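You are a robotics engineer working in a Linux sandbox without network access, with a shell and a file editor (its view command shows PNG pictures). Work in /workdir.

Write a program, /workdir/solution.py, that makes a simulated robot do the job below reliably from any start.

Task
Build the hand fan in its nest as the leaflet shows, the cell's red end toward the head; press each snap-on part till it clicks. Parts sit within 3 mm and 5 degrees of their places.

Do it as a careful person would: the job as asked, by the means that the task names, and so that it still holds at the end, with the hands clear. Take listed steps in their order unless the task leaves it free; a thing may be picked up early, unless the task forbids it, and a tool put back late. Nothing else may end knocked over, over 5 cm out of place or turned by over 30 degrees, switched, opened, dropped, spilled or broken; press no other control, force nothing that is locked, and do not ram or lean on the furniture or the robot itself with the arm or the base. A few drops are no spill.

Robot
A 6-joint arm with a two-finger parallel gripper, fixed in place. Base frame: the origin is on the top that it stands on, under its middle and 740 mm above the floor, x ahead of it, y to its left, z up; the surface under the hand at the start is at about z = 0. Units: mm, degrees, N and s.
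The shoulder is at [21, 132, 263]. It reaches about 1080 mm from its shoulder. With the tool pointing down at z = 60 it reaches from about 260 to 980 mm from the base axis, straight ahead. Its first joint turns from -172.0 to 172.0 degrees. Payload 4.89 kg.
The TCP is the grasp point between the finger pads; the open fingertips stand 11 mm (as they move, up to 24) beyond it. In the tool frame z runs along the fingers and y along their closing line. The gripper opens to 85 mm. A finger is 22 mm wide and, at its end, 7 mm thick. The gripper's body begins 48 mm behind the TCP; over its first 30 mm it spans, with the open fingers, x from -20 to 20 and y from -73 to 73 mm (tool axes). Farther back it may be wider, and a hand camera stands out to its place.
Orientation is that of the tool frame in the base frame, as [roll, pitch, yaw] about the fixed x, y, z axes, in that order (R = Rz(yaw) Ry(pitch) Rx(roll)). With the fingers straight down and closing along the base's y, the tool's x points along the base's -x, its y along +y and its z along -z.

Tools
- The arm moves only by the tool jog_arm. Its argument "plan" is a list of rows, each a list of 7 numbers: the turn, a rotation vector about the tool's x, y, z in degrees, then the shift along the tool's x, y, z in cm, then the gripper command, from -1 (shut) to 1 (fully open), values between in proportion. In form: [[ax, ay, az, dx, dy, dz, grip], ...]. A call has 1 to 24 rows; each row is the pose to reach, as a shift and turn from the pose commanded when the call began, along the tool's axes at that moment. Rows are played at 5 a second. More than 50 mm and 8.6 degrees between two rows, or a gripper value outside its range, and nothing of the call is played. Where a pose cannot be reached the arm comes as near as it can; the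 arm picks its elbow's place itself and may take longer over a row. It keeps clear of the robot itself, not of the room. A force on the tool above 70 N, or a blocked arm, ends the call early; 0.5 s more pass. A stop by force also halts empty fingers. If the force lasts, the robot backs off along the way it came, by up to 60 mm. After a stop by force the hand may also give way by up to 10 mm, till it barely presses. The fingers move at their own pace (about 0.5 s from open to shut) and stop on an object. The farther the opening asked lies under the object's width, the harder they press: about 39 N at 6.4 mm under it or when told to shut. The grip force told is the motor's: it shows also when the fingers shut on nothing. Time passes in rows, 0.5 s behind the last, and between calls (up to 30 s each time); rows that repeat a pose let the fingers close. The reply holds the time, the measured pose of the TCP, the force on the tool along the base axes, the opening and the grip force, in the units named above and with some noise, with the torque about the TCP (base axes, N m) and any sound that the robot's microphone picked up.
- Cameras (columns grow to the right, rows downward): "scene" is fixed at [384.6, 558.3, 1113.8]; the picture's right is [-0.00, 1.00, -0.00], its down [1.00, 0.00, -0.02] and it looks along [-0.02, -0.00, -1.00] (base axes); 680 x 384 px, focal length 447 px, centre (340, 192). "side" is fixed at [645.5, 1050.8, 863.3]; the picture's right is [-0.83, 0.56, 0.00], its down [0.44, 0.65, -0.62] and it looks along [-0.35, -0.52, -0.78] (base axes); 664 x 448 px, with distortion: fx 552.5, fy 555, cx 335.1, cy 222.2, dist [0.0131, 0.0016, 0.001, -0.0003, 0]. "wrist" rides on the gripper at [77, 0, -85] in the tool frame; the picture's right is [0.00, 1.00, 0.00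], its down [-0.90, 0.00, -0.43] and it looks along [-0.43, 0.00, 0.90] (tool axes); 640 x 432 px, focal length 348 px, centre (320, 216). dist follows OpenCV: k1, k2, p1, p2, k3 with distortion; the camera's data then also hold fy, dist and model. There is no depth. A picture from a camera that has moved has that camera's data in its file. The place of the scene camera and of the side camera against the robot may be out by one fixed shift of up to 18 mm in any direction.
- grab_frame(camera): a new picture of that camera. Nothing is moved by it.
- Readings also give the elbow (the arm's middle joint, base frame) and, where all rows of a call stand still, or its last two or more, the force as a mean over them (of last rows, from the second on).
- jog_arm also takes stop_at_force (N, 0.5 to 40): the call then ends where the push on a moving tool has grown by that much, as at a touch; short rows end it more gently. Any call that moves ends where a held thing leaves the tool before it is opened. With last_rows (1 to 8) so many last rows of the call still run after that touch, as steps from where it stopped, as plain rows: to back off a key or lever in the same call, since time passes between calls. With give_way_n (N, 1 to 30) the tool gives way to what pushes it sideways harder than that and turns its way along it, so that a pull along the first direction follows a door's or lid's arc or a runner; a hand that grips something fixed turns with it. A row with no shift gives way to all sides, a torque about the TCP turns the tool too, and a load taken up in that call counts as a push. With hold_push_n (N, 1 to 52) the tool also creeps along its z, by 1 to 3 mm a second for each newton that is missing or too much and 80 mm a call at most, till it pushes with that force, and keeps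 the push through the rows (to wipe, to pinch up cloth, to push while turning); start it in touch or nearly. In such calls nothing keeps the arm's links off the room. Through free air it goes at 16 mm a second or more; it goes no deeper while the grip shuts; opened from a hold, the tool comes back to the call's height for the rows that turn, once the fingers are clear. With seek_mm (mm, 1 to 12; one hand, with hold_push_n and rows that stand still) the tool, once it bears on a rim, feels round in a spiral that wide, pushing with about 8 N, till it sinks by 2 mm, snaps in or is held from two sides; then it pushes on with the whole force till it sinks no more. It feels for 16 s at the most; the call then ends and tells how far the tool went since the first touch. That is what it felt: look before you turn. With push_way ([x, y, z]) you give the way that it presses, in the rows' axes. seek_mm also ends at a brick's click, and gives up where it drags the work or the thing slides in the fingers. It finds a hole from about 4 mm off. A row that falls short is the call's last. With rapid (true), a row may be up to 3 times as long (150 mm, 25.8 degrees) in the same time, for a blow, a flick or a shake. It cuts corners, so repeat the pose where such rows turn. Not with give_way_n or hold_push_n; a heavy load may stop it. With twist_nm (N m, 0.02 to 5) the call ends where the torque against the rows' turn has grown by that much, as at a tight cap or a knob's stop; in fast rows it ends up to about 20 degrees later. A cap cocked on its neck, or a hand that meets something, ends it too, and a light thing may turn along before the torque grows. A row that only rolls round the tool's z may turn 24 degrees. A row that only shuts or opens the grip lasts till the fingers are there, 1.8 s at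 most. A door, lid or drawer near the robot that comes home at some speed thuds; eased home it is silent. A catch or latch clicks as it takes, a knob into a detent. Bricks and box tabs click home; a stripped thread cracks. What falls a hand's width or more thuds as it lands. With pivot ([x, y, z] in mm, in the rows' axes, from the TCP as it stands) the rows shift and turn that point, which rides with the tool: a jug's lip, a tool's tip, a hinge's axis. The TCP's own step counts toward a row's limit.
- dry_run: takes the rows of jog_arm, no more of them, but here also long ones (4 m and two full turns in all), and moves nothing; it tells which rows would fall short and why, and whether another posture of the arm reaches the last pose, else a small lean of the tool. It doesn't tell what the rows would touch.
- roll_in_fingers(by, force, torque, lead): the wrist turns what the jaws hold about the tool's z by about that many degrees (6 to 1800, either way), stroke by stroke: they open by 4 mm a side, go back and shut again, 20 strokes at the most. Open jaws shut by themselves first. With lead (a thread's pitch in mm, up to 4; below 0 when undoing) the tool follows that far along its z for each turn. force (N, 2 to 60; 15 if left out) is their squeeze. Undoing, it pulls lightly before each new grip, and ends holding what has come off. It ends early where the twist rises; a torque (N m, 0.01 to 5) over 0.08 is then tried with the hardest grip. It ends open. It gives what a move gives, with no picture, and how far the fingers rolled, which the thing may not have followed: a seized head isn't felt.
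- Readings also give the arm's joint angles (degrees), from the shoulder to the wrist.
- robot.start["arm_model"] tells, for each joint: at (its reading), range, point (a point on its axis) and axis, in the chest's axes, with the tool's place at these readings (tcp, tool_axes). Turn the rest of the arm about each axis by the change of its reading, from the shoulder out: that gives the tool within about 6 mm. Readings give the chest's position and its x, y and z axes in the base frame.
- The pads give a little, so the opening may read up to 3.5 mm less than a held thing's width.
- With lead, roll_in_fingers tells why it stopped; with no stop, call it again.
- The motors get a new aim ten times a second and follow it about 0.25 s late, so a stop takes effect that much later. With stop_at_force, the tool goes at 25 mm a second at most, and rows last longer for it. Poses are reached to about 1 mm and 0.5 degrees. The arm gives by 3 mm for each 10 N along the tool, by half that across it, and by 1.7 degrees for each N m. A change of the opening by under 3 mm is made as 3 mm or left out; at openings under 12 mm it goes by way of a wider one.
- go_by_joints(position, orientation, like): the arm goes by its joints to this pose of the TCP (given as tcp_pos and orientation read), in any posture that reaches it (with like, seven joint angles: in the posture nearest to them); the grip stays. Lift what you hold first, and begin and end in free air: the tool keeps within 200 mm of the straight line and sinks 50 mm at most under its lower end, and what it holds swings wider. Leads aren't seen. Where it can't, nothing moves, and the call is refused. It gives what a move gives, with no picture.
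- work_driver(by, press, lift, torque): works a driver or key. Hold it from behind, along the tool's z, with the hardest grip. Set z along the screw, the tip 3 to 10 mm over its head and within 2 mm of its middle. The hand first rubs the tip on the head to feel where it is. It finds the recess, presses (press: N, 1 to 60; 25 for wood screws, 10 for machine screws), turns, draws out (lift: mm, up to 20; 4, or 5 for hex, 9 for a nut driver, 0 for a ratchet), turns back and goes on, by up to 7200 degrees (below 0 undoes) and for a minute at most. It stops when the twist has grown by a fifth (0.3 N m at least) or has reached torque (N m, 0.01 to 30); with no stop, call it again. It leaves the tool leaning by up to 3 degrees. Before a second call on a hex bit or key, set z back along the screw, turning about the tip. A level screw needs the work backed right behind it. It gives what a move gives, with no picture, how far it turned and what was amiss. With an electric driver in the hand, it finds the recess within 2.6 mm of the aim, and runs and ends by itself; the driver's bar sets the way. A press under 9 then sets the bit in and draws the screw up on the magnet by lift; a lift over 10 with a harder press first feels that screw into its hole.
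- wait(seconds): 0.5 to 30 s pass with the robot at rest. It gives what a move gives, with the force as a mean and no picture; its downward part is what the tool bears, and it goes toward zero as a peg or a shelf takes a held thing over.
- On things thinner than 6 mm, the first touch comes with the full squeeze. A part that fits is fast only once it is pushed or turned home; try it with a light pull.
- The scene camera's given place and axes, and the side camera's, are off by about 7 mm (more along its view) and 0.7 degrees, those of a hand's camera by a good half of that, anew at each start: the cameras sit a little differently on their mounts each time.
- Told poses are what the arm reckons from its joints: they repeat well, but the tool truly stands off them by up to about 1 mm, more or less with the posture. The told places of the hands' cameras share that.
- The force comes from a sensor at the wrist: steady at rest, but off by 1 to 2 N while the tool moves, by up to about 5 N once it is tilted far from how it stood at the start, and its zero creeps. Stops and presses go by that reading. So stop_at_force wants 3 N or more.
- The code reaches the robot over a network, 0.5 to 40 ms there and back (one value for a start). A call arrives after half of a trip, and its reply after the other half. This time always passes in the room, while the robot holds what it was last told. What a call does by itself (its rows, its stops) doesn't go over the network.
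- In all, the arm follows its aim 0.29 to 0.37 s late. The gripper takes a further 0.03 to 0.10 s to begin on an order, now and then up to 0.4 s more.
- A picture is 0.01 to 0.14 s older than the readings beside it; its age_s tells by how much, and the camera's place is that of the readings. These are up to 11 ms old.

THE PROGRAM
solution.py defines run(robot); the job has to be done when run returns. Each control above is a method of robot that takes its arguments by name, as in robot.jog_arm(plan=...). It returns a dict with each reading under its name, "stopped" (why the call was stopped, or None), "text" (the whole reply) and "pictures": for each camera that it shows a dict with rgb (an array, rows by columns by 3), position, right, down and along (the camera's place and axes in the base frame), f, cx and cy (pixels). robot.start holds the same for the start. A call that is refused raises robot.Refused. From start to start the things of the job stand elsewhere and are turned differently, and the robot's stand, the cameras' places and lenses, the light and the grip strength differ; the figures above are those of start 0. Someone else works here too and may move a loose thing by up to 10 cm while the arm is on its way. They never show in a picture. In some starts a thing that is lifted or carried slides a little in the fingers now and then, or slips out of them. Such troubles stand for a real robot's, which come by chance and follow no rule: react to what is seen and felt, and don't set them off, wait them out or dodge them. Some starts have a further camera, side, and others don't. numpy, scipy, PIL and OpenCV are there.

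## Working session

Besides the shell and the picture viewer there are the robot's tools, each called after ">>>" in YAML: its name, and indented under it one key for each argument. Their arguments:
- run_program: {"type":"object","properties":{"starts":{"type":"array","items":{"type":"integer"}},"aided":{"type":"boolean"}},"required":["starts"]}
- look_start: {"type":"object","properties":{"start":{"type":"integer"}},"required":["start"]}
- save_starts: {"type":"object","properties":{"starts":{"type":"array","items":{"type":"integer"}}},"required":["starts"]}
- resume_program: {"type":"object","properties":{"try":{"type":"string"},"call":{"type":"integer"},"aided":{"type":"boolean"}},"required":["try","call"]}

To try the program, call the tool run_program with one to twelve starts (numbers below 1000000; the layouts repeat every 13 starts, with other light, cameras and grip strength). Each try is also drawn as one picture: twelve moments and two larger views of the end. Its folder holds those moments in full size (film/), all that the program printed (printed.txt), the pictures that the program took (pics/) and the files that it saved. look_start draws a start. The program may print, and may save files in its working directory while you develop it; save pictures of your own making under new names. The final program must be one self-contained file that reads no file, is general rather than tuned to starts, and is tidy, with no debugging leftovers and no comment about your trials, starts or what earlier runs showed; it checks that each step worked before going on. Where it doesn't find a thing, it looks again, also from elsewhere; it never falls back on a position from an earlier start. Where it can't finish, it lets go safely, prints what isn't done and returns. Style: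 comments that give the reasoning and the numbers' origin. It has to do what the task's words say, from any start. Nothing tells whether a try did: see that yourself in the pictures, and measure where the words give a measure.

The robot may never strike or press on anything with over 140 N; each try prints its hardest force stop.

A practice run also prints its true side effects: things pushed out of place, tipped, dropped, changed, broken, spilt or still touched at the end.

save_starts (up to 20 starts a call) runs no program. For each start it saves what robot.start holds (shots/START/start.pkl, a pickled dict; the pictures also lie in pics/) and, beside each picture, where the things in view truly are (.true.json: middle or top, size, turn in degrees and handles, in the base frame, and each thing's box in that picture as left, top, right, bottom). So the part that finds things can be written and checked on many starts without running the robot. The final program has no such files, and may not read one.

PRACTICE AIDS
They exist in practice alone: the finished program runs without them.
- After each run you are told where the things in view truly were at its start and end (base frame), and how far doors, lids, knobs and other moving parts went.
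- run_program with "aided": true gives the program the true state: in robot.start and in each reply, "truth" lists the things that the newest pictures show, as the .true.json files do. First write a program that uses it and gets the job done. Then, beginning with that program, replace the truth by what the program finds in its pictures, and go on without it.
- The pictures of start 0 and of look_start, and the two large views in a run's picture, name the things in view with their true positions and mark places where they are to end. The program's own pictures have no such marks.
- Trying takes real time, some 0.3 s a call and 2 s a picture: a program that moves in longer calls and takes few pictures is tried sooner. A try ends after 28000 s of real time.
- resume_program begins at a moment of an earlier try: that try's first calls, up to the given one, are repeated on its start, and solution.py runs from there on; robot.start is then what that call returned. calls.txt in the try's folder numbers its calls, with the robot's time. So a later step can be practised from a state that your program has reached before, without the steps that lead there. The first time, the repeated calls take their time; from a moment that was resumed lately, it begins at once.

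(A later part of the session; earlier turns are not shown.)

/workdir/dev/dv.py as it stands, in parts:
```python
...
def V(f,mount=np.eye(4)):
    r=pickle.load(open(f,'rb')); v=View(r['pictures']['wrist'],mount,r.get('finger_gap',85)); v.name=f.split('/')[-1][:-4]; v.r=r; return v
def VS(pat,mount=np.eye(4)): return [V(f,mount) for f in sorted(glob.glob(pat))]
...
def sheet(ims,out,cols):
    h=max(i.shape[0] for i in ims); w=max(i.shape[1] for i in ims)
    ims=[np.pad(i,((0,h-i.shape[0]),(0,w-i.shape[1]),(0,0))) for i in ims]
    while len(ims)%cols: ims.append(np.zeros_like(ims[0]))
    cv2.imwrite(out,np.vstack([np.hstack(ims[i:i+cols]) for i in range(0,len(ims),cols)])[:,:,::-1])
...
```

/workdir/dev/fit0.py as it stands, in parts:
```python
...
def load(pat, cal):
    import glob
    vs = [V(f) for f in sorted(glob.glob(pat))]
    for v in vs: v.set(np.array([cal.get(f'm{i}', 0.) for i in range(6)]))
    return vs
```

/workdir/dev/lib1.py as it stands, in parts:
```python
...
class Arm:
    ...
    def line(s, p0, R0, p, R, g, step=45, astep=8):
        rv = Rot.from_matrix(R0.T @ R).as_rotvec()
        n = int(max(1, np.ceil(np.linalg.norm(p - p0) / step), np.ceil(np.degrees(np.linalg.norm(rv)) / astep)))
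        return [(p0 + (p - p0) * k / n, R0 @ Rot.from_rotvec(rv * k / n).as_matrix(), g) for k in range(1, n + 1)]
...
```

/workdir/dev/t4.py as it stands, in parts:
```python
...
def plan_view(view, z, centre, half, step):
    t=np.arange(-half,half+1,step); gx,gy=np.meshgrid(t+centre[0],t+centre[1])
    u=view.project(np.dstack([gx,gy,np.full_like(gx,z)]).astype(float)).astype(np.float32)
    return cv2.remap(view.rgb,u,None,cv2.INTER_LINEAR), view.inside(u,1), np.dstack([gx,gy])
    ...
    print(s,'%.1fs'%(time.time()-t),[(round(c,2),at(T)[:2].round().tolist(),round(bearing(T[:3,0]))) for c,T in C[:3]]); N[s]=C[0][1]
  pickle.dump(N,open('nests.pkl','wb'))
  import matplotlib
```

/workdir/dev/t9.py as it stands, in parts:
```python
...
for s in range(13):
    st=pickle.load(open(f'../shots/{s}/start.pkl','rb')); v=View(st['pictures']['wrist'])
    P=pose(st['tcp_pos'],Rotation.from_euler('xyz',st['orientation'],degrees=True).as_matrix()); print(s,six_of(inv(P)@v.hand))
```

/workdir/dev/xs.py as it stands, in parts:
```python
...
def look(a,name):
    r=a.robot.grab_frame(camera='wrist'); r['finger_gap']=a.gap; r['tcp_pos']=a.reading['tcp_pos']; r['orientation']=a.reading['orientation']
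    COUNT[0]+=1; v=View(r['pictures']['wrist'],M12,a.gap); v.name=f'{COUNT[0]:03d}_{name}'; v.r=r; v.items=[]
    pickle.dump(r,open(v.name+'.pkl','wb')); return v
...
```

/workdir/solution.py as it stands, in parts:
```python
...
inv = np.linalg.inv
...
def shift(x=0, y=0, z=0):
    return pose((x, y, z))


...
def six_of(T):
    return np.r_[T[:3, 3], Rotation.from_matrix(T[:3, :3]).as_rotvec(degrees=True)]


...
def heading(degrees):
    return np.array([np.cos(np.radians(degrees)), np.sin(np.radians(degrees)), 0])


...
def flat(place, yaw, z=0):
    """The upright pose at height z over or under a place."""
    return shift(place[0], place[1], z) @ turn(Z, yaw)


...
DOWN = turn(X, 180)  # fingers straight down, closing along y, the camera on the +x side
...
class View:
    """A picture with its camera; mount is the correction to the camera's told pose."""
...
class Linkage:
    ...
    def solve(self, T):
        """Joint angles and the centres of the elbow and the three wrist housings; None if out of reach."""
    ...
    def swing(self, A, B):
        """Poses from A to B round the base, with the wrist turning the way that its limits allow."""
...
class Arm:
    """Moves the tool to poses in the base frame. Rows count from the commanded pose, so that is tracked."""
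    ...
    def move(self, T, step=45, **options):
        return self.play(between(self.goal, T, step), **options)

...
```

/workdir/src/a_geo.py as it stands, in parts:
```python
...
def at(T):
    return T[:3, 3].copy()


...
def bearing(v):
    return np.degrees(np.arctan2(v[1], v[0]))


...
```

>>> resume_program:
  try: "runs/017_start12"
  call: 163
  aided: true

```text
start 12: the program ran to its end; ended at 217 s after 30 calls; force stops 0; side effects: hf board is still touched; picture: runs/023_start12/film.png
truly, at the start (base frame, mm): rear shell middle [378.0, -368.0, 18.0], turned -74.0 degrees; circuit board middle [753.0, -229.0, 3.0], turned 160.0 degrees; fan motor middle [405.0, 45.0, 12.0], turned 123.0 degrees; small rotor middle [254.0, 110.0, 8.0], turned 128.0 degrees; battery cell middle [657.0, -352.0, 15.0], turned -32.0 degrees; handle cover middle [573.0, -470.0, 10.0], turned -18.0 degrees; speed knob middle [878.0, -423.0, 5.0], turned -33.0 degrees; tail loop middle [207.0, -65.0, 12.0], turned -151.0 degrees; front guard middle [787.0, -516.0, 6.0], turned -164.0 degrees; hub cap middle [497.0, -528.0, 5.0], turned -147.0 degrees; hand fan leaflet middle [796.0, -23.0, 133.0], turned -47.0 degrees; shell rest middle [446.0, -91.0, 8.0], turned -45.0 degrees
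truly, at the end (base frame, mm): rear shell middle [589.0, -189.0, 33.0], turned -45.0 degrees; circuit board middle [581.0, -195.0, 83.0], turned -45.0 degrees; small rotor middle [622.0, -156.0, 41.0], turned 173.0 degrees; battery cell middle [657.0, -352.0, 15.0], turned -32.0 degrees; handle cover middle [573.0, -470.0, 10.0], turned -18.0 degrees; speed knob middle [878.0, -423.0, 5.0], turned -33.0 degrees; tail loop middle [207.0, -65.0, 12.0], turned -151.0 degrees; front guard middle [787.0, -516.0, 6.0], turned -164.0 degrees; hub cap middle [497.0, -528.0, 5.0], turned -147.0 degrees; cell holder middle [638.0, -341.0, 7.0], turned -32.0 degrees; shell rest middle [446.0, -91.0, 8.0], turned -45.0 degrees; hand fan leaflet middle [796.0, -23.0, 133.0], turned -47.0 degrees
F [-4.   3.5 18.2] T [ 0.15 -0.06  0.06] gap 26.0 53.0 
  push 5       t200.3 cmd [-58.8   0.1  28.7] pos [-59.1  -0.7  37.2] F [-1.   3.4 20.6] T [ 0.14 -0.13  0.05] gap 26.0 52.4 
  push 6       t201.1 cmd [-58.8   0.1  27.2] pos [-58.8  -1.   37.1] F [-4.5  5.7 26. ] T [ 0.17 -0.04  0.04] gap 26.0 53.4 
  push 7       t202.0 cmd [-58.8   0.1  25.7] pos [-59.   -1.1  36.9] F [-1.6  5.4 27.5] T [ 0.21 -0.13  0.05] gap 26.0 53.0 
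  push 8       t202.8 cmd [-58.8   0.1  24.2] pos [-59.   -1.1  36.8] F [-3.8  5.9 33.3] T [ 0.23 -0.04  0.05] gap 26.0 52.4 
  push 9       t203.7 cmd [-58.8   0.1  22.7] pos [-59.   -1.1  36.6] F [-4.3  6.7 35.4] T [ 0.23 -0.11  0.05] gap 26.0 52.6 
  push 10      t204.5 cmd [-58.8   0.1  21.2] pos [-59.1  -0.8  36.4] F [-4.6  7.7 38.6] T [ 0.23 -0.11  0.07] gap 26.0 53.2 
  push 11      t205.4 cmd [-58.8   0.1  19.7] pos [-59.2  -0.9  36.2] F [-4.7  7.9 40.2] T [ 0.24 -0.1   0.08] gap 26.0 53.0 
  push 12      t206.2 cmd [-58.8   0.1  18.2] pos [-59.2  -1.1  36.1] F [-5.2 10.2 46.5] T [ 0.25 -0.09  0.07] gap 26.0 52.3 
  push 13      t207.1 cmd [-58.8   0.1  16.7] pos [-59.5  -1.4  35.3] F [-6.9 10.  45.9] T [ 0.23 -0.12  0.07] gap 26.0 52.6 
  push 14      t207.9 cmd [-58.8   0.1  15.2] pos [-61.2  -1.7  27.9] F [-10.1   6.9  34.9] T [ 0.28 -0.03  0.07] gap 26.0 53.5 
  push 15      t208.8 cmd [-58.8   0.1  13.7] pos [-61.3  -1.8  27.4] F [-11.5   5.9  35.4] T [ 0.2  -0.07  0.08] gap 26.0 52.9 
  push 16      t209.6 cmd [-58.8   0.1  12.2] pos [-61.4  -1.7  25.7] F [-12.    6.3  36.3] T [ 0.18 -0.15  0.08] gap 26.0 52.1 
  push 17      t210.5 cmd [-58.8   0.1  10.7] pos [-61.4  -1.9  25.3] F [-12.4   7.   38.3] T [ 0.18 -0.18  0.1 ] gap 26.0 52.4 
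  push 18      t211.3 cmd [-58.8   0.1   9.2] pos [-61.5  -2.   24.6] F [-12.7   7.5  40.6] T [ 0.23 -0.2   0.09] gap 26.0 52.8 
  push 19      t212.2 cmd [-58.8   0.1   7.7] pos [-61.8  -2.1  24.2] F [-14.7   8.8  44.8] T [ 0.14 -0.08  0.16] gap 26.0 52.9 
  push 20      t213.0 cmd [-58.8   0.1   6.2] pos [-61.7  -2.2  24.2] F [-15.3   9.   47.1] T [ 0.19 -0.12  0.19] gap 26.0 52.7 
  push 21      t213.9 cmd [-58.8   0.1   4.7] pos [-61.7  -2.2  24.2] F [-15.3   9.9  49.6] T [ 0.21 -0.09  0.21] gap 26.0 52.2 
  relaxed      t214.7 cmd [-58.8   0.1  19. ] pos [-61.6  -2.   24.3] F [-11.2  -0.9  14.2] T [-0.02  0.08  0.11] gap 26.0 52.4 
   shell in nest [-0.61  0.14 12.63  0.07 -0.07 -0.12] sup 0.93
   truth board (array([-57.57,   0.12,  70.45]), np.float64(-89.75447682623954), 32)
```

>>> resume_program:
  try: "runs/017_start12"
  call: 164
  aided: true

```text
start 12: the program crashed; ended at 202 s after 8 calls; force stops 1, the hardest at 70 N; side effects: hf board is still touched; picture: runs/024_start12/film.png
truly, at the start (base frame, mm): rear shell middle [378.0, -368.0, 18.0], turned -74.0 degrees; circuit board middle [753.0, -229.0, 3.0], turned 160.0 degrees; fan motor middle [405.0, 45.0, 12.0], turned 123.0 degrees; small rotor middle [254.0, 110.0, 8.0], turned 128.0 degrees; battery cell middle [657.0, -352.0, 15.0], turned -32.0 degrees; handle cover middle [573.0, -470.0, 10.0], turned -18.0 degrees; speed knob middle [878.0, -423.0, 5.0], turned -33.0 degrees; tail loop middle [207.0, -65.0, 12.0], turned -151.0 degrees; front guard middle [787.0, -516.0, 6.0], turned -164.0 degrees; hub cap middle [497.0, -528.0, 5.0], turned -147.0 degrees; hand fan leaflet middle [796.0, -23.0, 133.0], turned -47.0 degrees; shell rest middle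 [446.0, -91.0, 8.0], turned -45.0 degrees
truly, at the end (base frame, mm): rear shell middle [589.0, -189.0, 33.0], turned -45.0 degrees; circuit board middle [583.0, -196.0, 35.0], turned -45.0 degrees; small rotor middle [622.0, -156.0, 41.0], turned 173.0 degrees; battery cell middle [657.0, -352.0, 15.0], turned -32.0 degrees; handle cover middle [573.0, -470.0, 10.0], turned -18.0 degrees; speed knob middle [878.0, -423.0, 5.0], turned -33.0 degrees; tail loop middle [207.0, -65.0, 12.0], turned -151.0 degrees; front guard middle [787.0, -516.0, 6.0], turned -164.0 degrees; hub cap middle [497.0, -528.0, 5.0], turned -147.0 degrees; cell holder middle [638.0, -341.0, 7.0], turned -32.0 degrees; shell rest middle [446.0, -91.0, 8.0], turned -45.0 degrees; hand fan leaflet middle [796.0, -23.0, 133.0], turned -47.0 degrees
  over         t195.1 cmd [-58.5   0.   42. ] pos [-58.4   0.   41.6] F [-0.8  0.1  1.8] T [-0.03 -0.08  0.02] gap 0.0 42.2 
  touch        t197.7 cmd [-58.5   0.   31.5] pos [-58.6  -0.1  31.5] F [-0.4  0.4  2. ] T [-0.03 -0.06  0.01] gap 0.0 43.2 
  push 0       t198.5 cmd [-58.5   0.   30. ] pos [-58.6  -0.1  31.5] F [-0.4  0.9  4. ] T [-0.04 -0.05  0.01] gap 0.0 42.7 
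  push 1       t199.4 cmd [-58.5   0.   28.5] pos [-58.5  -0.5  31.3] F [-1.3  0.8  8.7] T [-0.01 -0.13  0.01] gap 0.0 42.7 
  push 2       t200.2 cmd [-58.5   0.   27. ] pos [-58.8  -0.5  31.3] F [-0.1  0.3 10.8] T [-0.01 -0.08  0.01] gap 0.0 42.9 
  push 3       t201.1 cmd [-58.5   0.   25.5] pos [-58.8  -0.5  31.2] F [-0.2  1.6 15.9] T [ 0.04 -0.11  0.01] gap 0.0 42.8 
Traceback (most recent call last):
  File "solution.py", line 585, in run
    press(a,F,50); S=leave(a,'board',S,0)
    ~~~~~^^^^^^^^
  File "solution.py", line 561, in press
    a.move(shift(z=-1.5)@a.goal); say(a,f'push {k}',F)
    ~~~~~~^^^^^^^^^^^^^^^^^^^^^^
  File "solution.py", line 467, in move
    return self.play(between(self.goal, T, step), **options)
           ~~~~~~~~~^^^^^^^^^^^^^^^^^^^^^^^^^^^^^^^^^^^^^^^^
  File "solution.py", line 455, in play
    raise Trouble(stopped)
<run_path>.Trouble: stopped in row 1: the force on the tool passed its limit at 70 N (the readings are from after the stop); the commanded pose is now the measured one
```

View /workdir/dev/m1.png

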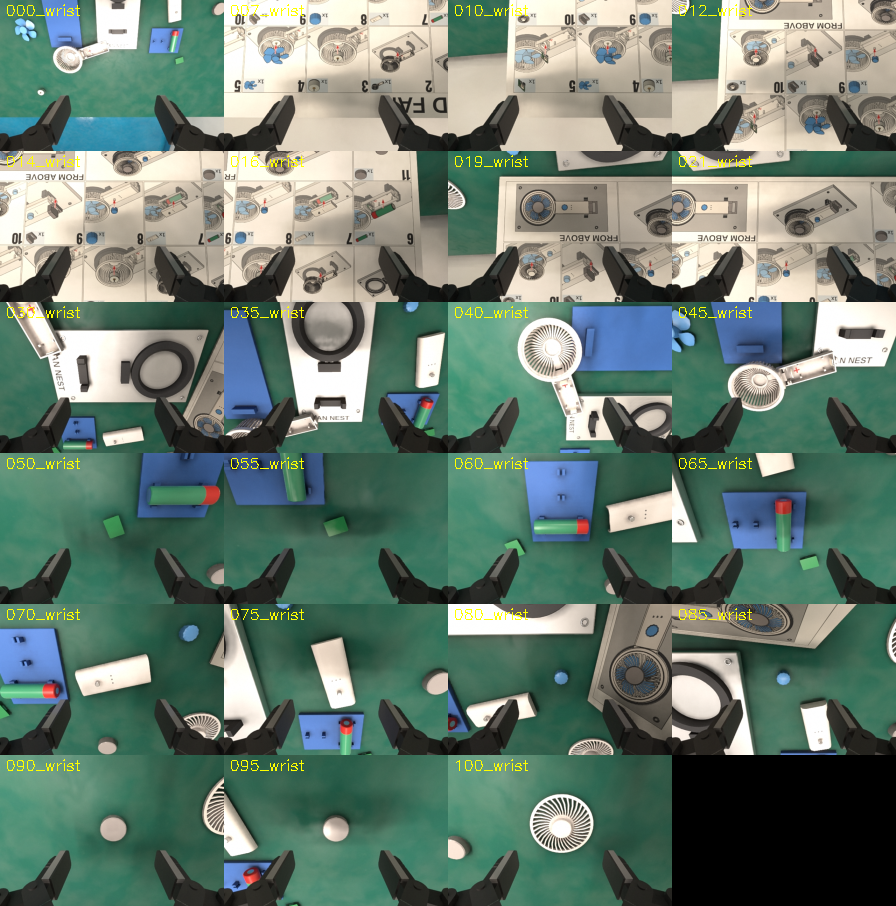

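```bash
cd /workdir; python3 - <<'E'
import cv2,numpy as np
ims=[cv2.rotate(cv2.imread(f'/workdir/runs/004_start2/pics/{n}_wrist.png')[:330],cv2.ROTATE_180) for n in ('007','010','012','016')]
im=np.vstack([np.hstack(ims[:2]),np.hstack(ims[2:])]); cv2.imwrite('/workdir/dev/m1.png',cv2.resize(im,None,fx=1.4,fy=1.4,interpolation=cv2.INTER_CUBIC))
E
```

```text
(no output)
```

View /workdir/dev/m1.png

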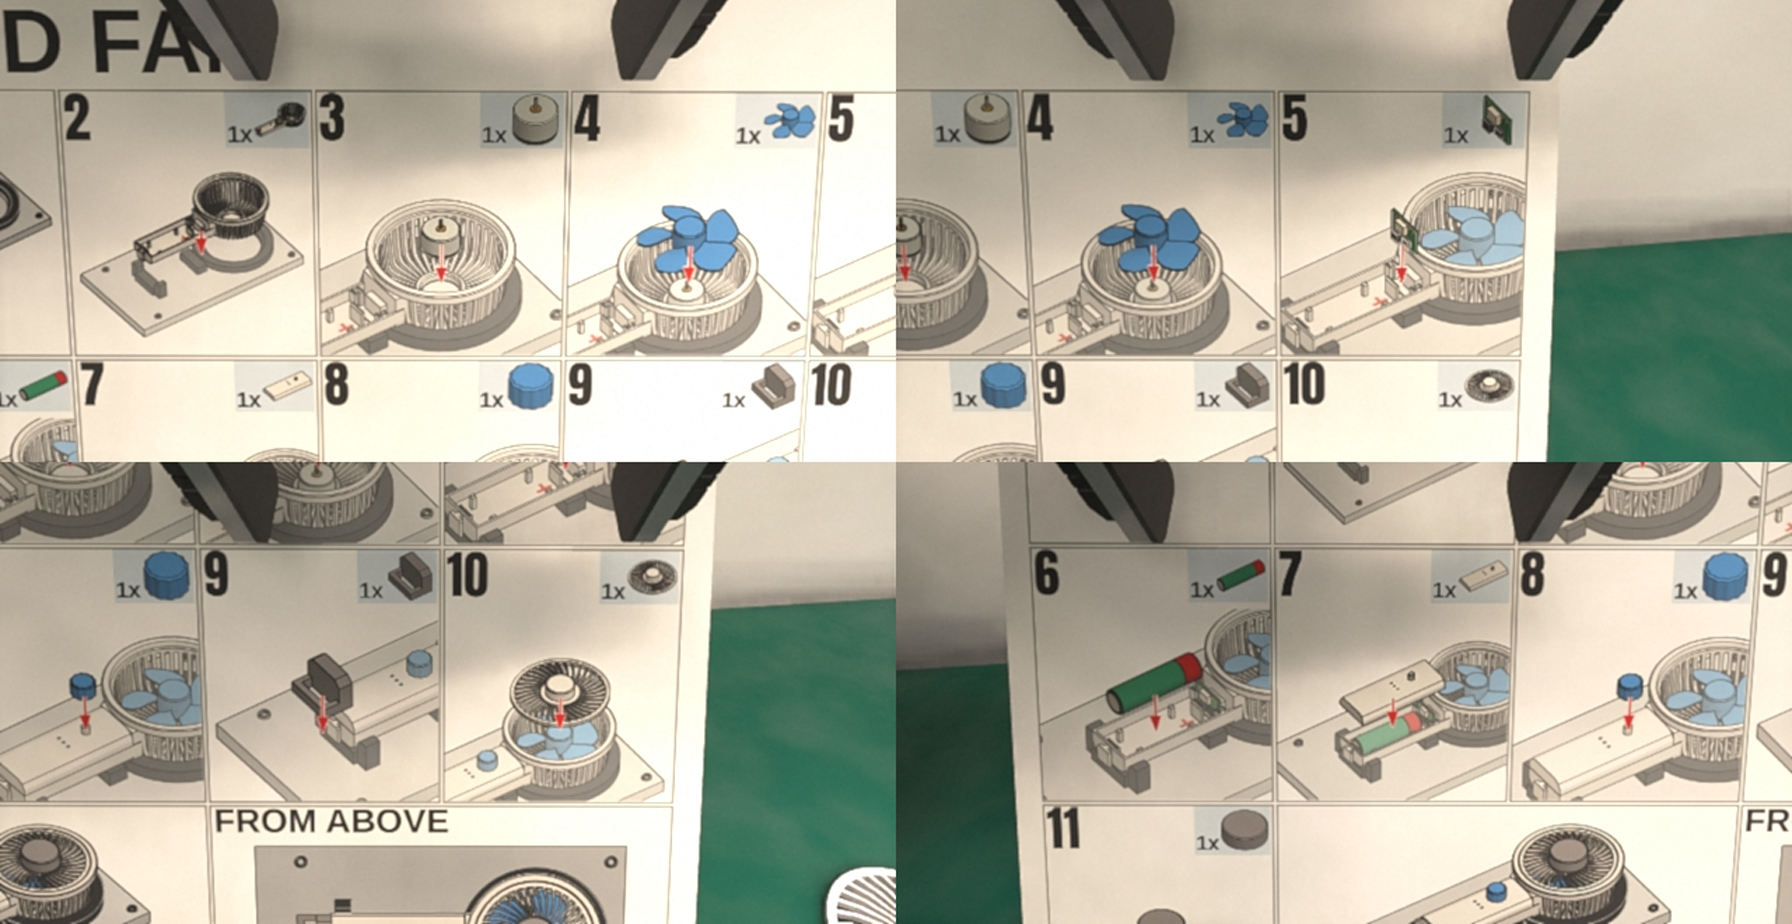

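>>> save_starts:
  starts: [13,14,15,16,17,18,19,20,21,22,23,24,25,26,27,28,29,30,31,32]

```text
shots/13: start.pkl, pics/000_scene.true.json, pics/000_wrist.true.json, pics/000_side.true.json
shots/14: start.pkl, pics/000_scene.true.json, pics/000_wrist.true.json, pics/000_side.true.json
shots/15: start.pkl, pics/000_scene.true.json, pics/000_wrist.true.json, pics/000_side.true.json
shots/16: start.pkl, pics/000_scene.true.json, pics/000_wrist.true.json, pics/000_side.true.json
shots/17: start.pkl, pics/000_scene.true.json, pics/000_wrist.true.json, pics/000_side.true.json
shots/18: start.pkl, pics/000_scene.true.json, pics/000_wrist.true.json, pics/000_side.true.json
shots/19: start.pkl, pics/000_scene.true.json, pics/000_wrist.true.json, pics/000_side.true.json
shots/20: start.pkl, pics/000_scene.true.json, pics/000_wrist.true.json, pics/000_side.true.json
shots/21: start.pkl, pics/000_scene.true.json, pics/000_wrist.true.json, pics/000_side.true.json
shots/22: start.pkl, pics/000_scene.true.json, pics/000_wrist.true.json, pics/000_side.true.json
shots/23: start.pkl, pics/000_scene.true.json, pics/000_wrist.true.json, pics/000_side.true.json
shots/24: start.pkl, pics/000_scene.true.json, pics/000_wrist.true.json, pics/000_side.true.json
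shots/25: start.pkl, pics/000_scene.true.json, pics/000_wrist.true.json, pics/000_side.true.json
shots/26: start.pkl, pics/000_scene.true.json, pics/000_wrist.true.json, pics/000_side.true.json
shots/27: start.pkl, pics/000_scene.true.json, pics/000_wrist.true.json, pics/000_side.true.json
shots/28: start.pkl, pics/000_scene.true.json, pics/000_wrist.true.json, pics/000_side.true.json
shots/29: start.pkl, pics/000_scene.true.json, pics/000_wrist.true.json, pics/000_side.true.json
shots/30: start.pkl, pics/000_scene.true.json, pics/000_wrist.true.json, pics/000_side.true.json
shots/31: start.pkl, pics/000_scene.true.json, pics/000_wrist.true.json, pics/000_side.true.json
shots/32: start.pkl, pics/000_scene.true.json, pics/000_wrist.true.json, pics/000_side.true.json
```

```bash
cd /workdir/dev && cat > t11.py <<'E'
from dv import *
import json
N=pickle.load(open('nests.pkl','rb')); ims=[]
for s in sorted(range(33),key=lambda s:(s%13,s)):
    st=pickle.load(open(f'../shots/{s}/start.pkl','rb')); P=st['pictures']; n=N[s%13]
    print(s,'tcp',np.round(st['tcp_pos']),round(st['orientation'][2]),'nest',at(n)[:2].round(),round(bearing(n[:3,0])),'|',*[f"{k} {np.round(P[k]['position'])} f{P[k]['f']:.0f} {P[k]['rgb'].shape[:2]} {'D' if 'dist' in P[k] else ''}" for k in P if k!='wrist'], 'wf',P['wrist']['f'],P['wrist']['rgb'].shape[:2],'dist' in P['wrist'])
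    if s<26:
        im=cv2.resize(P['scene']['rgb'],(380,240),interpolation=cv2.INTER_AREA); cv2.putText(im,str(s),(5,20),0,.7,(255,0,0),2); ims.append(im)
sheet(ims,'m1.png',4)
E
python3 t11.py
```

```text
0 tcp [492. 268. 345.] 180 nest [182. 500.] 180 | scene [ 385.  558. 1114.] f447 (384, 680)  side [ 646. 1051.  863.] f552 (448, 664) D wf 347.6 (432, 640) False
13 tcp [612. 252. 323.] -180 nest [182. 500.] 180 | scene [ 276.  520. 1114.] f386 (384, 680)  side [755. 904. 909.] f593 (448, 664) D wf 347.6 (432, 640) False
26 tcp [612. 252. 323.] -180 nest [182. 500.] 180 | scene [ 623.  493. 1074.] f487 (384, 680)  side [ 848. 1106.  666.] f524 (448, 664) D wf 347.6 (432, 640) False
1 tcp [419. 138. 341.] 180 nest [ 616. -168.] 45 | scene [ 554. -559.  999.] f360 (384, 680)  side [ 91. 416. 688.] f480 (448, 664) D wf 347.6 (432, 640) False
14 tcp [506.  -8. 357.] -180 nest [ 616. -168.] 45 | scene [ 394. -430. 1042.] f443 (384, 680)  side [ 579. -950.  664.] f557 (448, 664) D wf 347.6 (432, 640) False
27 tcp [ 243. -483.  250.] -180 nest [ 616. -168.] 45 | scene [ 423. -425. 1067.] f437 (384, 680)  side [ 409. -938.  752.] f578 (448, 664) D wf 347.6 (432, 640) False
2 tcp [285. 483. 331.] -180 nest [130. 500.] 180 | scene [ 695.  571. 1066.] f528 (384, 680)  side [ 425. -311.  682.] f537 (448, 664) D wf 347.6 (432, 640) False
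15 tcp [616. 227. 337.] -180 nest [130. 500.] 180 | scene [ 636.  558. 1087.] f512 (384, 680)  side [ 773. 1099.  780.] f531 (448, 664) D wf 347.6 (432, 640) False
28 tcp [451. 451. 294.] -180 nest [130. 500.] 180 | scene [ 723.  424. 1427.] f528 (384, 680)  side [ 752. -196.  703.] f569 (448, 664) D wf 347.6 (432, 640) False
3 tcp [ 457. -346.  295.] 180 nest [ 386. -512.] 0 | scene [  39. -559. 1066.] f415 (384, 680)  side [  -20. -1112.   764.] f464 (448, 664) D wf 347.6 (432, 640) False
16 tcp [ 230. -486.  254.] -180 nest [ 386. -512.] 0 | scene [ 295. -488. 1080.] f475 (384, 680)  side [ -166. -1086.   718.] f502 (448, 664) D wf 347.6 (432, 640) False
29 tcp [-125. -765.  304.] 180 nest [ 386. -512.] 0 | scene [-111. -669. 1024.] f528 (384, 680)  side [ 592. -987.  800.] f449 (448, 664) D wf 347.6 (432, 640) False
4 tcp [483. 285. 321.] -180 nest [158. 544.] 180 | scene [ 467.  517. 1054.] f517 (384, 680)  side [ 895. 1045. 1178.] f597 (448, 664) D wf 347.6 (432, 640) False
17 tcp [420. 332. 280.] 180 nest [158. 544.] 180 | scene [ 375.  501. 1060.] f481 (384, 680)  side [ 512. -188.  609.] f597 (448, 664) D wf 347.6 (432, 640) False
30 tcp [615. 236. 322.] -180 nest [158. 544.] 180 | scene [ 567.  509. 1035.] f481 (384, 680)  side [ 595. -166.  607.] f597 (448, 664) D wf 347.6 (432, 640) False
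5 tcp [-15. 388. 254.] 180 nest [134. 532.] 180 | scene [540. 401. 998.] f490 (384, 680)  side [812.   4. 597.] f597 (448, 664) D wf 347.6 (432, 640) False
18 tcp [283. 485. 356.] 180 nest [134. 532.] 180 | scene [ 413.  710. 1031.] f409 (384, 680)  side [630. -25. 730.] f553 (448, 664) D wf 347.6 (432, 640) False
31 tcp [605. 282. 337.] -180 nest [134. 532.] 180 | scene [ 432.  610. 1039.] f411 (384, 680)  side [ 480. 1153.  793.] f469 (448, 664) D wf 347.6 (432, 640) False
6 tcp [362. 502. 326.] -180 nest [170. 564.] 180 | scene [ 485.  629. 1039.] f407 (384, 680)  side [727.  22. 800.] f557 (448, 664) D wf 347.6 (432, 640) False
19 tcp [395. 398. 339.] -180 nest [170. 564.] 180 | scene [649. 703. 984.] f414 (384, 680)  side [797.  42. 769.] f557 (448, 664) D wf 347.6 (432, 640) False
32 tcp [-92. 626. 299.] 180 nest [170. 564.] 180 | scene [ 623.  440. 1021.] f380 (384, 680)  side [ 524. -232.  639.] f505 (448, 664) D wf 347.6 (432, 640) False
7 tcp [-28. 634. 277.] 180 nest [ 66. 532.] 180 | scene [ 519.  226. 1015.] f408 (384, 680)  side [622. 994. 822.] f502 (448, 664) D wf 347.6 (432, 640) False
20 tcp [-185.  436.  313.] -180 nest [ 66. 532.] 180 | scene [ 662.  640. 1394.] f494 (384, 680)  side [ 554. -164.  817.] f482 (448, 664) D wf 347.6 (432, 640) False
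8 tcp [ 363. -303.  342.] 180 nest [ 190. -444.] 180 | scene [ 550. -617. 1047.] f486 (384, 680)  side [  846. -1247.  1026.] f597 (448, 664) D wf 347.6 (432, 640) False
21 tcp [ 526. -272.  292.] -180 nest [ 190. -444.] 180 | scene [ 603. -595. 1036.] f528 (384, 680)  side [  669. -1192.   615.] f510 (448, 664) D wf 347.6 (432, 640) False
9 tcp [573. 109. 308.] -180 nest [ 516. -378.] -90 | scene [920.  18. 970.] f373 (384, 680)  side [1372.  518.  838.] f597 (448, 664) D wf 347.6 (432, 640) False
22 tcp [ 422. -220.  266.] 180 nest [ 516. -378.] -90 | scene [ 599.  -22. 1023.] f457 (384, 680)  side [1232.  358. 1079.] f597 (448, 664) D wf 347.6 (432, 640) False
10 tcp [ 420. -283.  341.] -180 nest [540.  10.] 90 | scene [ 674. -382. 1026.] f481 (384, 680)  side [ -59. -446.  779.] f597 (448, 664) D wf 347.6 (432, 640) False
23 tcp [581.  76. 341.] -180 nest [540.  10.] 90 | scene [ 671. -513.  986.] f511 (384, 680)  side [ -63. -475.  762.] f597 (448, 664) D wf 347.6 (432, 640) False
11 tcp [ 482. -403.  317.] -180 nest [ 496. -374.] -90 | scene [ 544.  -58. 1025.] f415 (384, 680)  side [1006.  518. 1006.] f597 (448, 664) D wf 347.6 (432, 640) False
24 tcp [ 491. -383.  309.] 180 nest [ 496. -374.] -90 | scene [284.  33. 996.] f528 (384, 680)  side [829. 247. 830.] f506 (448, 664) D wf 347.6 (432, 640) False
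12 tcp [552.  94. 286.] -180 nest [ 604. -152.] 45 | scene [ 122. -206. 1048.] f362 (384, 680)  side [ 653. -878.  867.] f472 (448, 664) D wf 347.6 (432, 640) False
25 tcp [594. -31. 272.] -180 nest [ 604. -152.] 45 | scene [ 365. -433. 1097.] f397 (384, 680)  side [  423. -1052.   707.] f579 (448, 664) D wf 347.6 (432, 640) False
```

View /workdir/dev/m1.png

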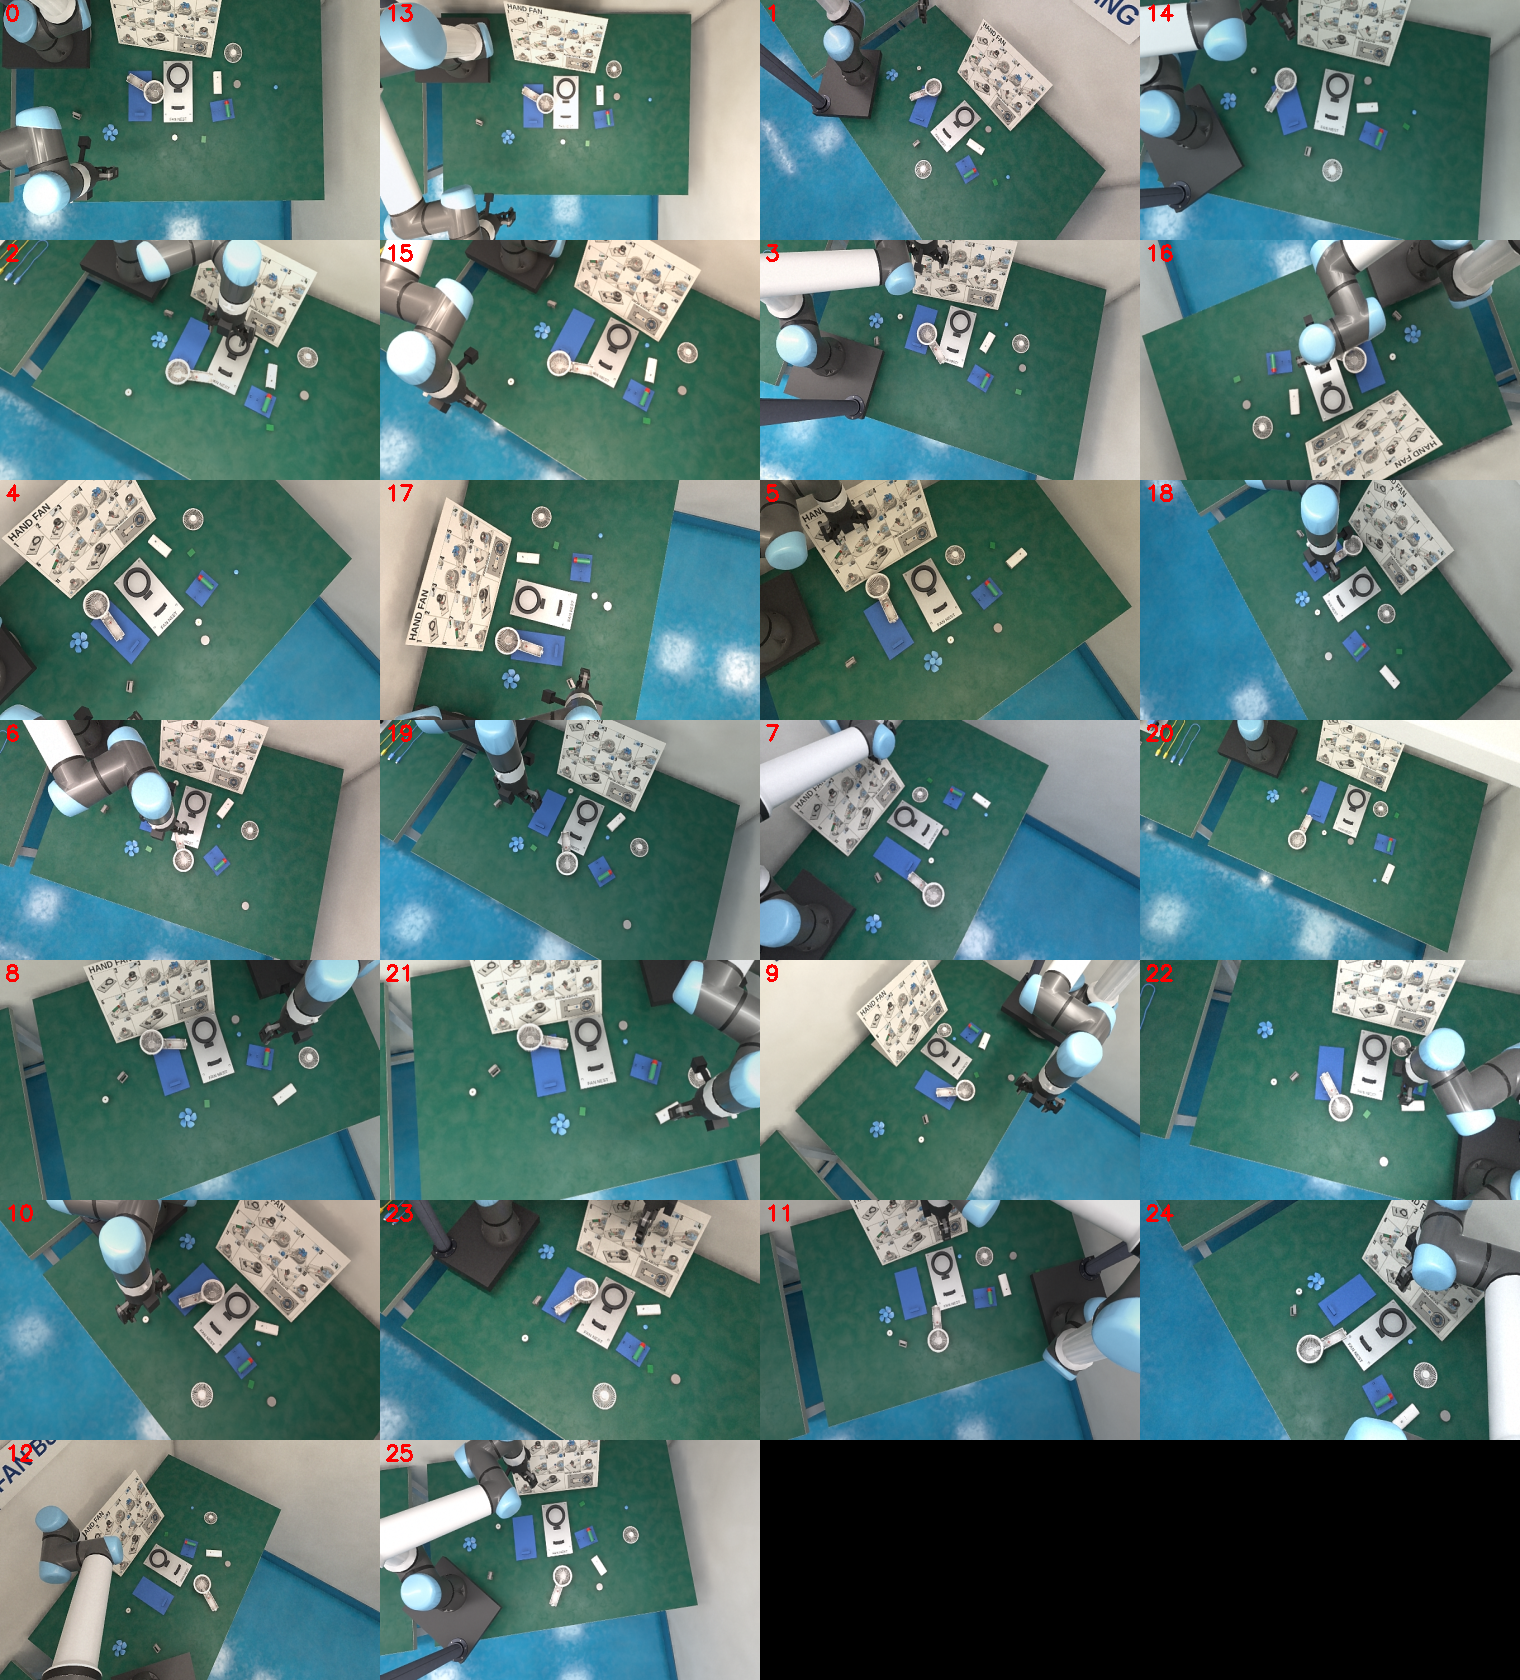

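```bash
cd /workdir/dev && cat > t12.py <<'E'
from dv import *
from t4 import plan_view
ims=[]
for s in (1,14,3,23,11,25,0,20):
    st=pickle.load(open(f'../shots/{s}/start.pkl','rb')); v=View(st['pictures']['scene'])
    img,ok,xy=plan_view(v,35,(0,0),400,2); img=(255*(img/255)**.6).astype(np.uint8)[::-1].copy()
    for t in range(0,401,50): cv2.line(img,(t,0),(t,400),(255,255,0) if t==200 else (90,90,0),1); cv2.line(img,(0,t),(400,t),(255,255,0) if t==200 else (90,90,0),1)
    cv2.putText(img,str(s),(5,20),0,.7,(255,0,0),2); ims.append(img)
sheet(ims,'m1.png',4)
E
python3 t12.py; cd ..; cat > dev/e19.py <<'E'
def run(robot):
    a=Arm(robot)
    a.move(shift(z=430-a.goal[2,3])@a.goal)
    for r in (450,700):
      for az in (-80,-90,-100,-110,-120,-130):
        T=flat(np.array([60,0,0])+r*heading(az),az+180,150)@DOWN
        P=a.linkage.swing(a.goal,T); P=P[::-1][::3][::-1]
        plan=[[*s[3:],*s[:3]/10,1] for s in (six_of(inv(a.goal)@Q) for Q in P)]
        print(r,az,a.linkage.solve(T)[0].round(),robot.dry_run(plan=np.array(plan).tolist())['text'].replace('\n',' | ')[:300])
E
cat src/[a-e]_*.py dev/xs.py dev/e19.py > solution.py
```

```text
(no output)
```

View /workdir/dev/m1.png

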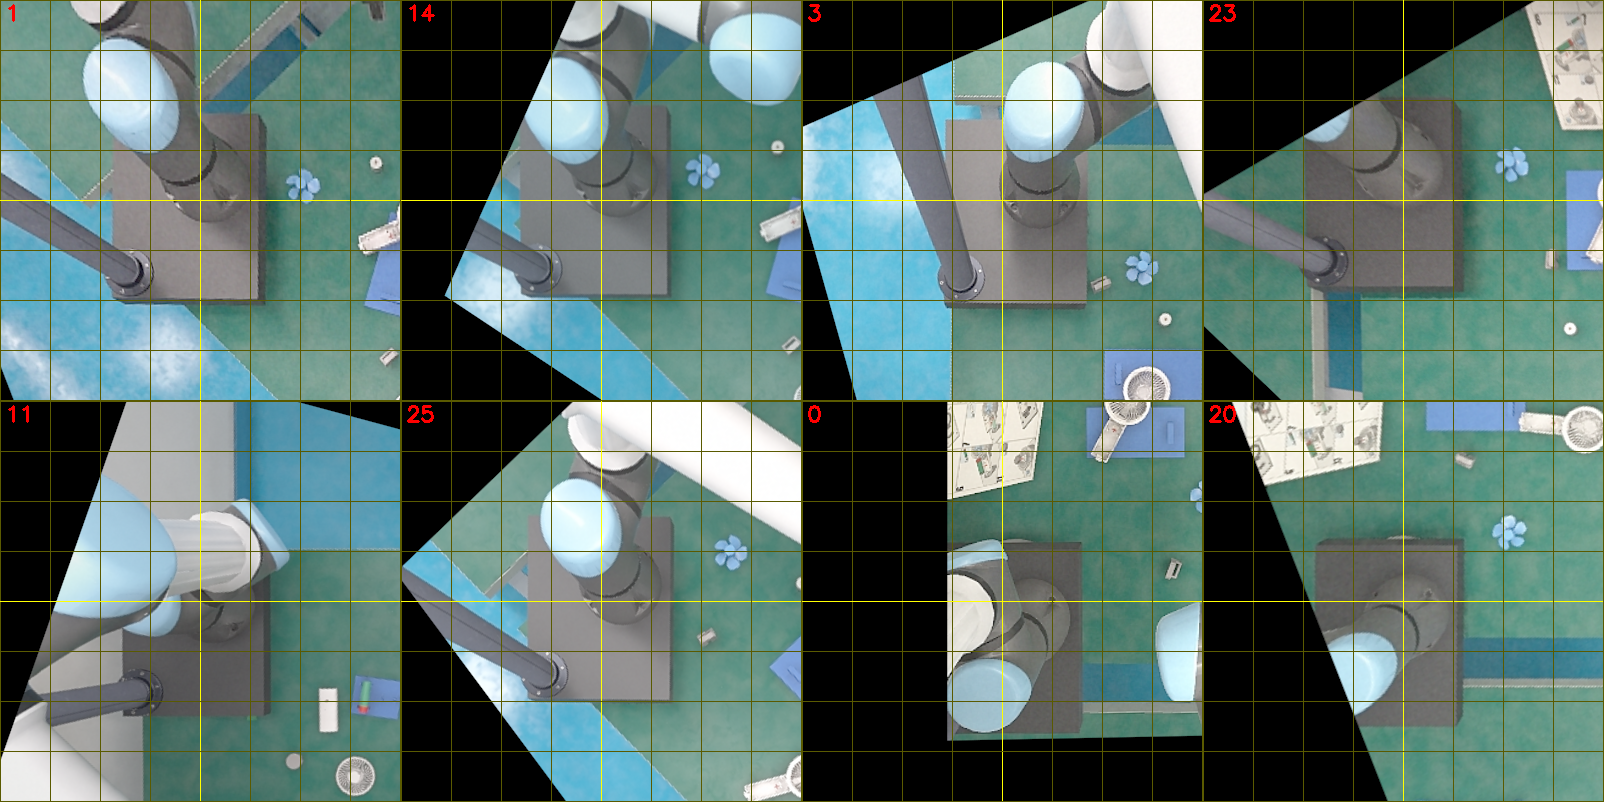

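>>> run_program:
  starts: [12]
  aided: true

```text
start 12: the program ran to its end; ended at 2 s after 13 calls; force stops 0; side effects: none; picture: runs/026_start12/film.png
truly, at the start (base frame, mm): rear shell middle [378.0, -368.0, 18.0], turned -74.0 degrees; circuit board middle [753.0, -229.0, 3.0], turned 160.0 degrees; fan motor middle [405.0, 45.0, 12.0], turned 123.0 degrees; small rotor middle [254.0, 110.0, 8.0], turned 128.0 degrees; battery cell middle [657.0, -352.0, 15.0], turned -32.0 degrees; handle cover middle [573.0, -470.0, 10.0], turned -18.0 degrees; speed knob middle [878.0, -423.0, 5.0], turned -33.0 degrees; tail loop middle [207.0, -65.0, 12.0], turned -151.0 degrees; front guard middle [787.0, -516.0, 6.0], turned -164.0 degrees; hub cap middle [497.0, -528.0, 5.0], turned -147.0 degrees; hand fan leaflet middle [796.0, -23.0, 133.0], turned -47.0 degrees; shell rest middle [446.0, -91.0, 8.0], turned -45.0 degrees
truly, at the end (base frame, mm): rear shell middle [378.0, -368.0, 18.0], turned -74.0 degrees; circuit board middle [753.0, -229.0, 3.0], turned 160.0 degrees; fan motor middle [405.0, 45.0, 12.0], turned 123.0 degrees; small rotor middle [254.0, 110.0, 8.0], turned 128.0 degrees; battery cell middle [657.0, -352.0, 15.0], turned -32.0 degrees; handle cover middle [573.0, -470.0, 10.0], turned -18.0 degrees; speed knob middle [878.0, -423.0, 5.0], turned -33.0 degrees; tail loop middle [207.0, -65.0, 12.0], turned -151.0 degrees; front guard middle [787.0, -516.0, 6.0], turned -164.0 degrees; hub cap middle [497.0, -528.0, 5.0], turned -147.0 degrees; hand fan leaflet middle [796.0, -23.0, 133.0], turned -47.0 degrees
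450 -80 [-97.   9. 129. 138.  90. -17.] every row is in reach
450 -90 [-107.    9.  129.  138.   90.  -17.] every row is in reach
450 -100 [-117.    9.  129.  138.   90.  -17.] would fall short: row 8 (row 8: the arm would meet the robot's body; short by 22.0 mm and 2.0 degrees; no clear posture reaches the last pose from here; it does with the tool turned by [3.0, 15.0, 0.0] degrees about the base axes)
450 -110 [-127.    9.  129.  138.   90.  -17.] would fall short: row 9 (row 9: the arm would meet the robot's body; short by 102.0 mm and 11.0 degrees; no clear posture reaches the last pose from here; it does with the tool turned by [10.0, 28.0, 0.0] degrees about the base axes)
450 -120 [-137.    9.  129.  138.   90.  -17.] would fall short: row 8, 9 (row 8: the arm would meet the robot's body; short by 60.0 mm and 7.0 degrees; no clear posture reaches the last pose from here; it does with the tool turned by [-15.0, -26.0, 0.0] degrees about the base axes)
450 -130 [-147.    9.  129.  138.   90.  -17.] would fall short: row 8, 9, 10 (row 8: the arm would meet the robot's body; short by 17.0 mm and 2.0 degrees; no clear posture reaches the last pose from here; it does with the tool turned by [1.0, -15.0, 0.0] degrees about the base axes)
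700 -80 [-91.  37.  85. 122.  90. -11.] every row is in reach
700 -90 [-101.   37.   85.  122.   90.  -11.] every row is in reach
700 -100 [-111.   37.   85.  122.   90.  -11.] every row is in reach
700 -110 [-121.   37.   85.  122.   90.  -11.] would fall short: row 12 (row 12: the arm would meet the robot's body; short by 104.0 mm and 7.0 degrees; no clear posture reaches the last pose from here; it does with the tool turned by [14.0, 6.0, 0.0] degrees about the base axes)
700 -120 [-131.   37.   85.  122.   90.  -11.] would fall short: row 11, 12 (row 11: the arm would meet the robot's body; short by 109.0 mm and 9.0 degrees; no clear posture reaches the last pose from here; it does with the tool turned by [29.0, 8.0, 0.0] degrees about the base axes)
700 -130 [-141.   37.   85.  122.   90.  -11.] would fall short: row 11, 12, 13 (row 11: the arm would meet the robot's body; short by 113.0 mm and 9.0 degrees; no clear posture reaches the last pose from here; it does with the tool turned by [23.0, -19.0, 0.0] degrees about the base axes)
```

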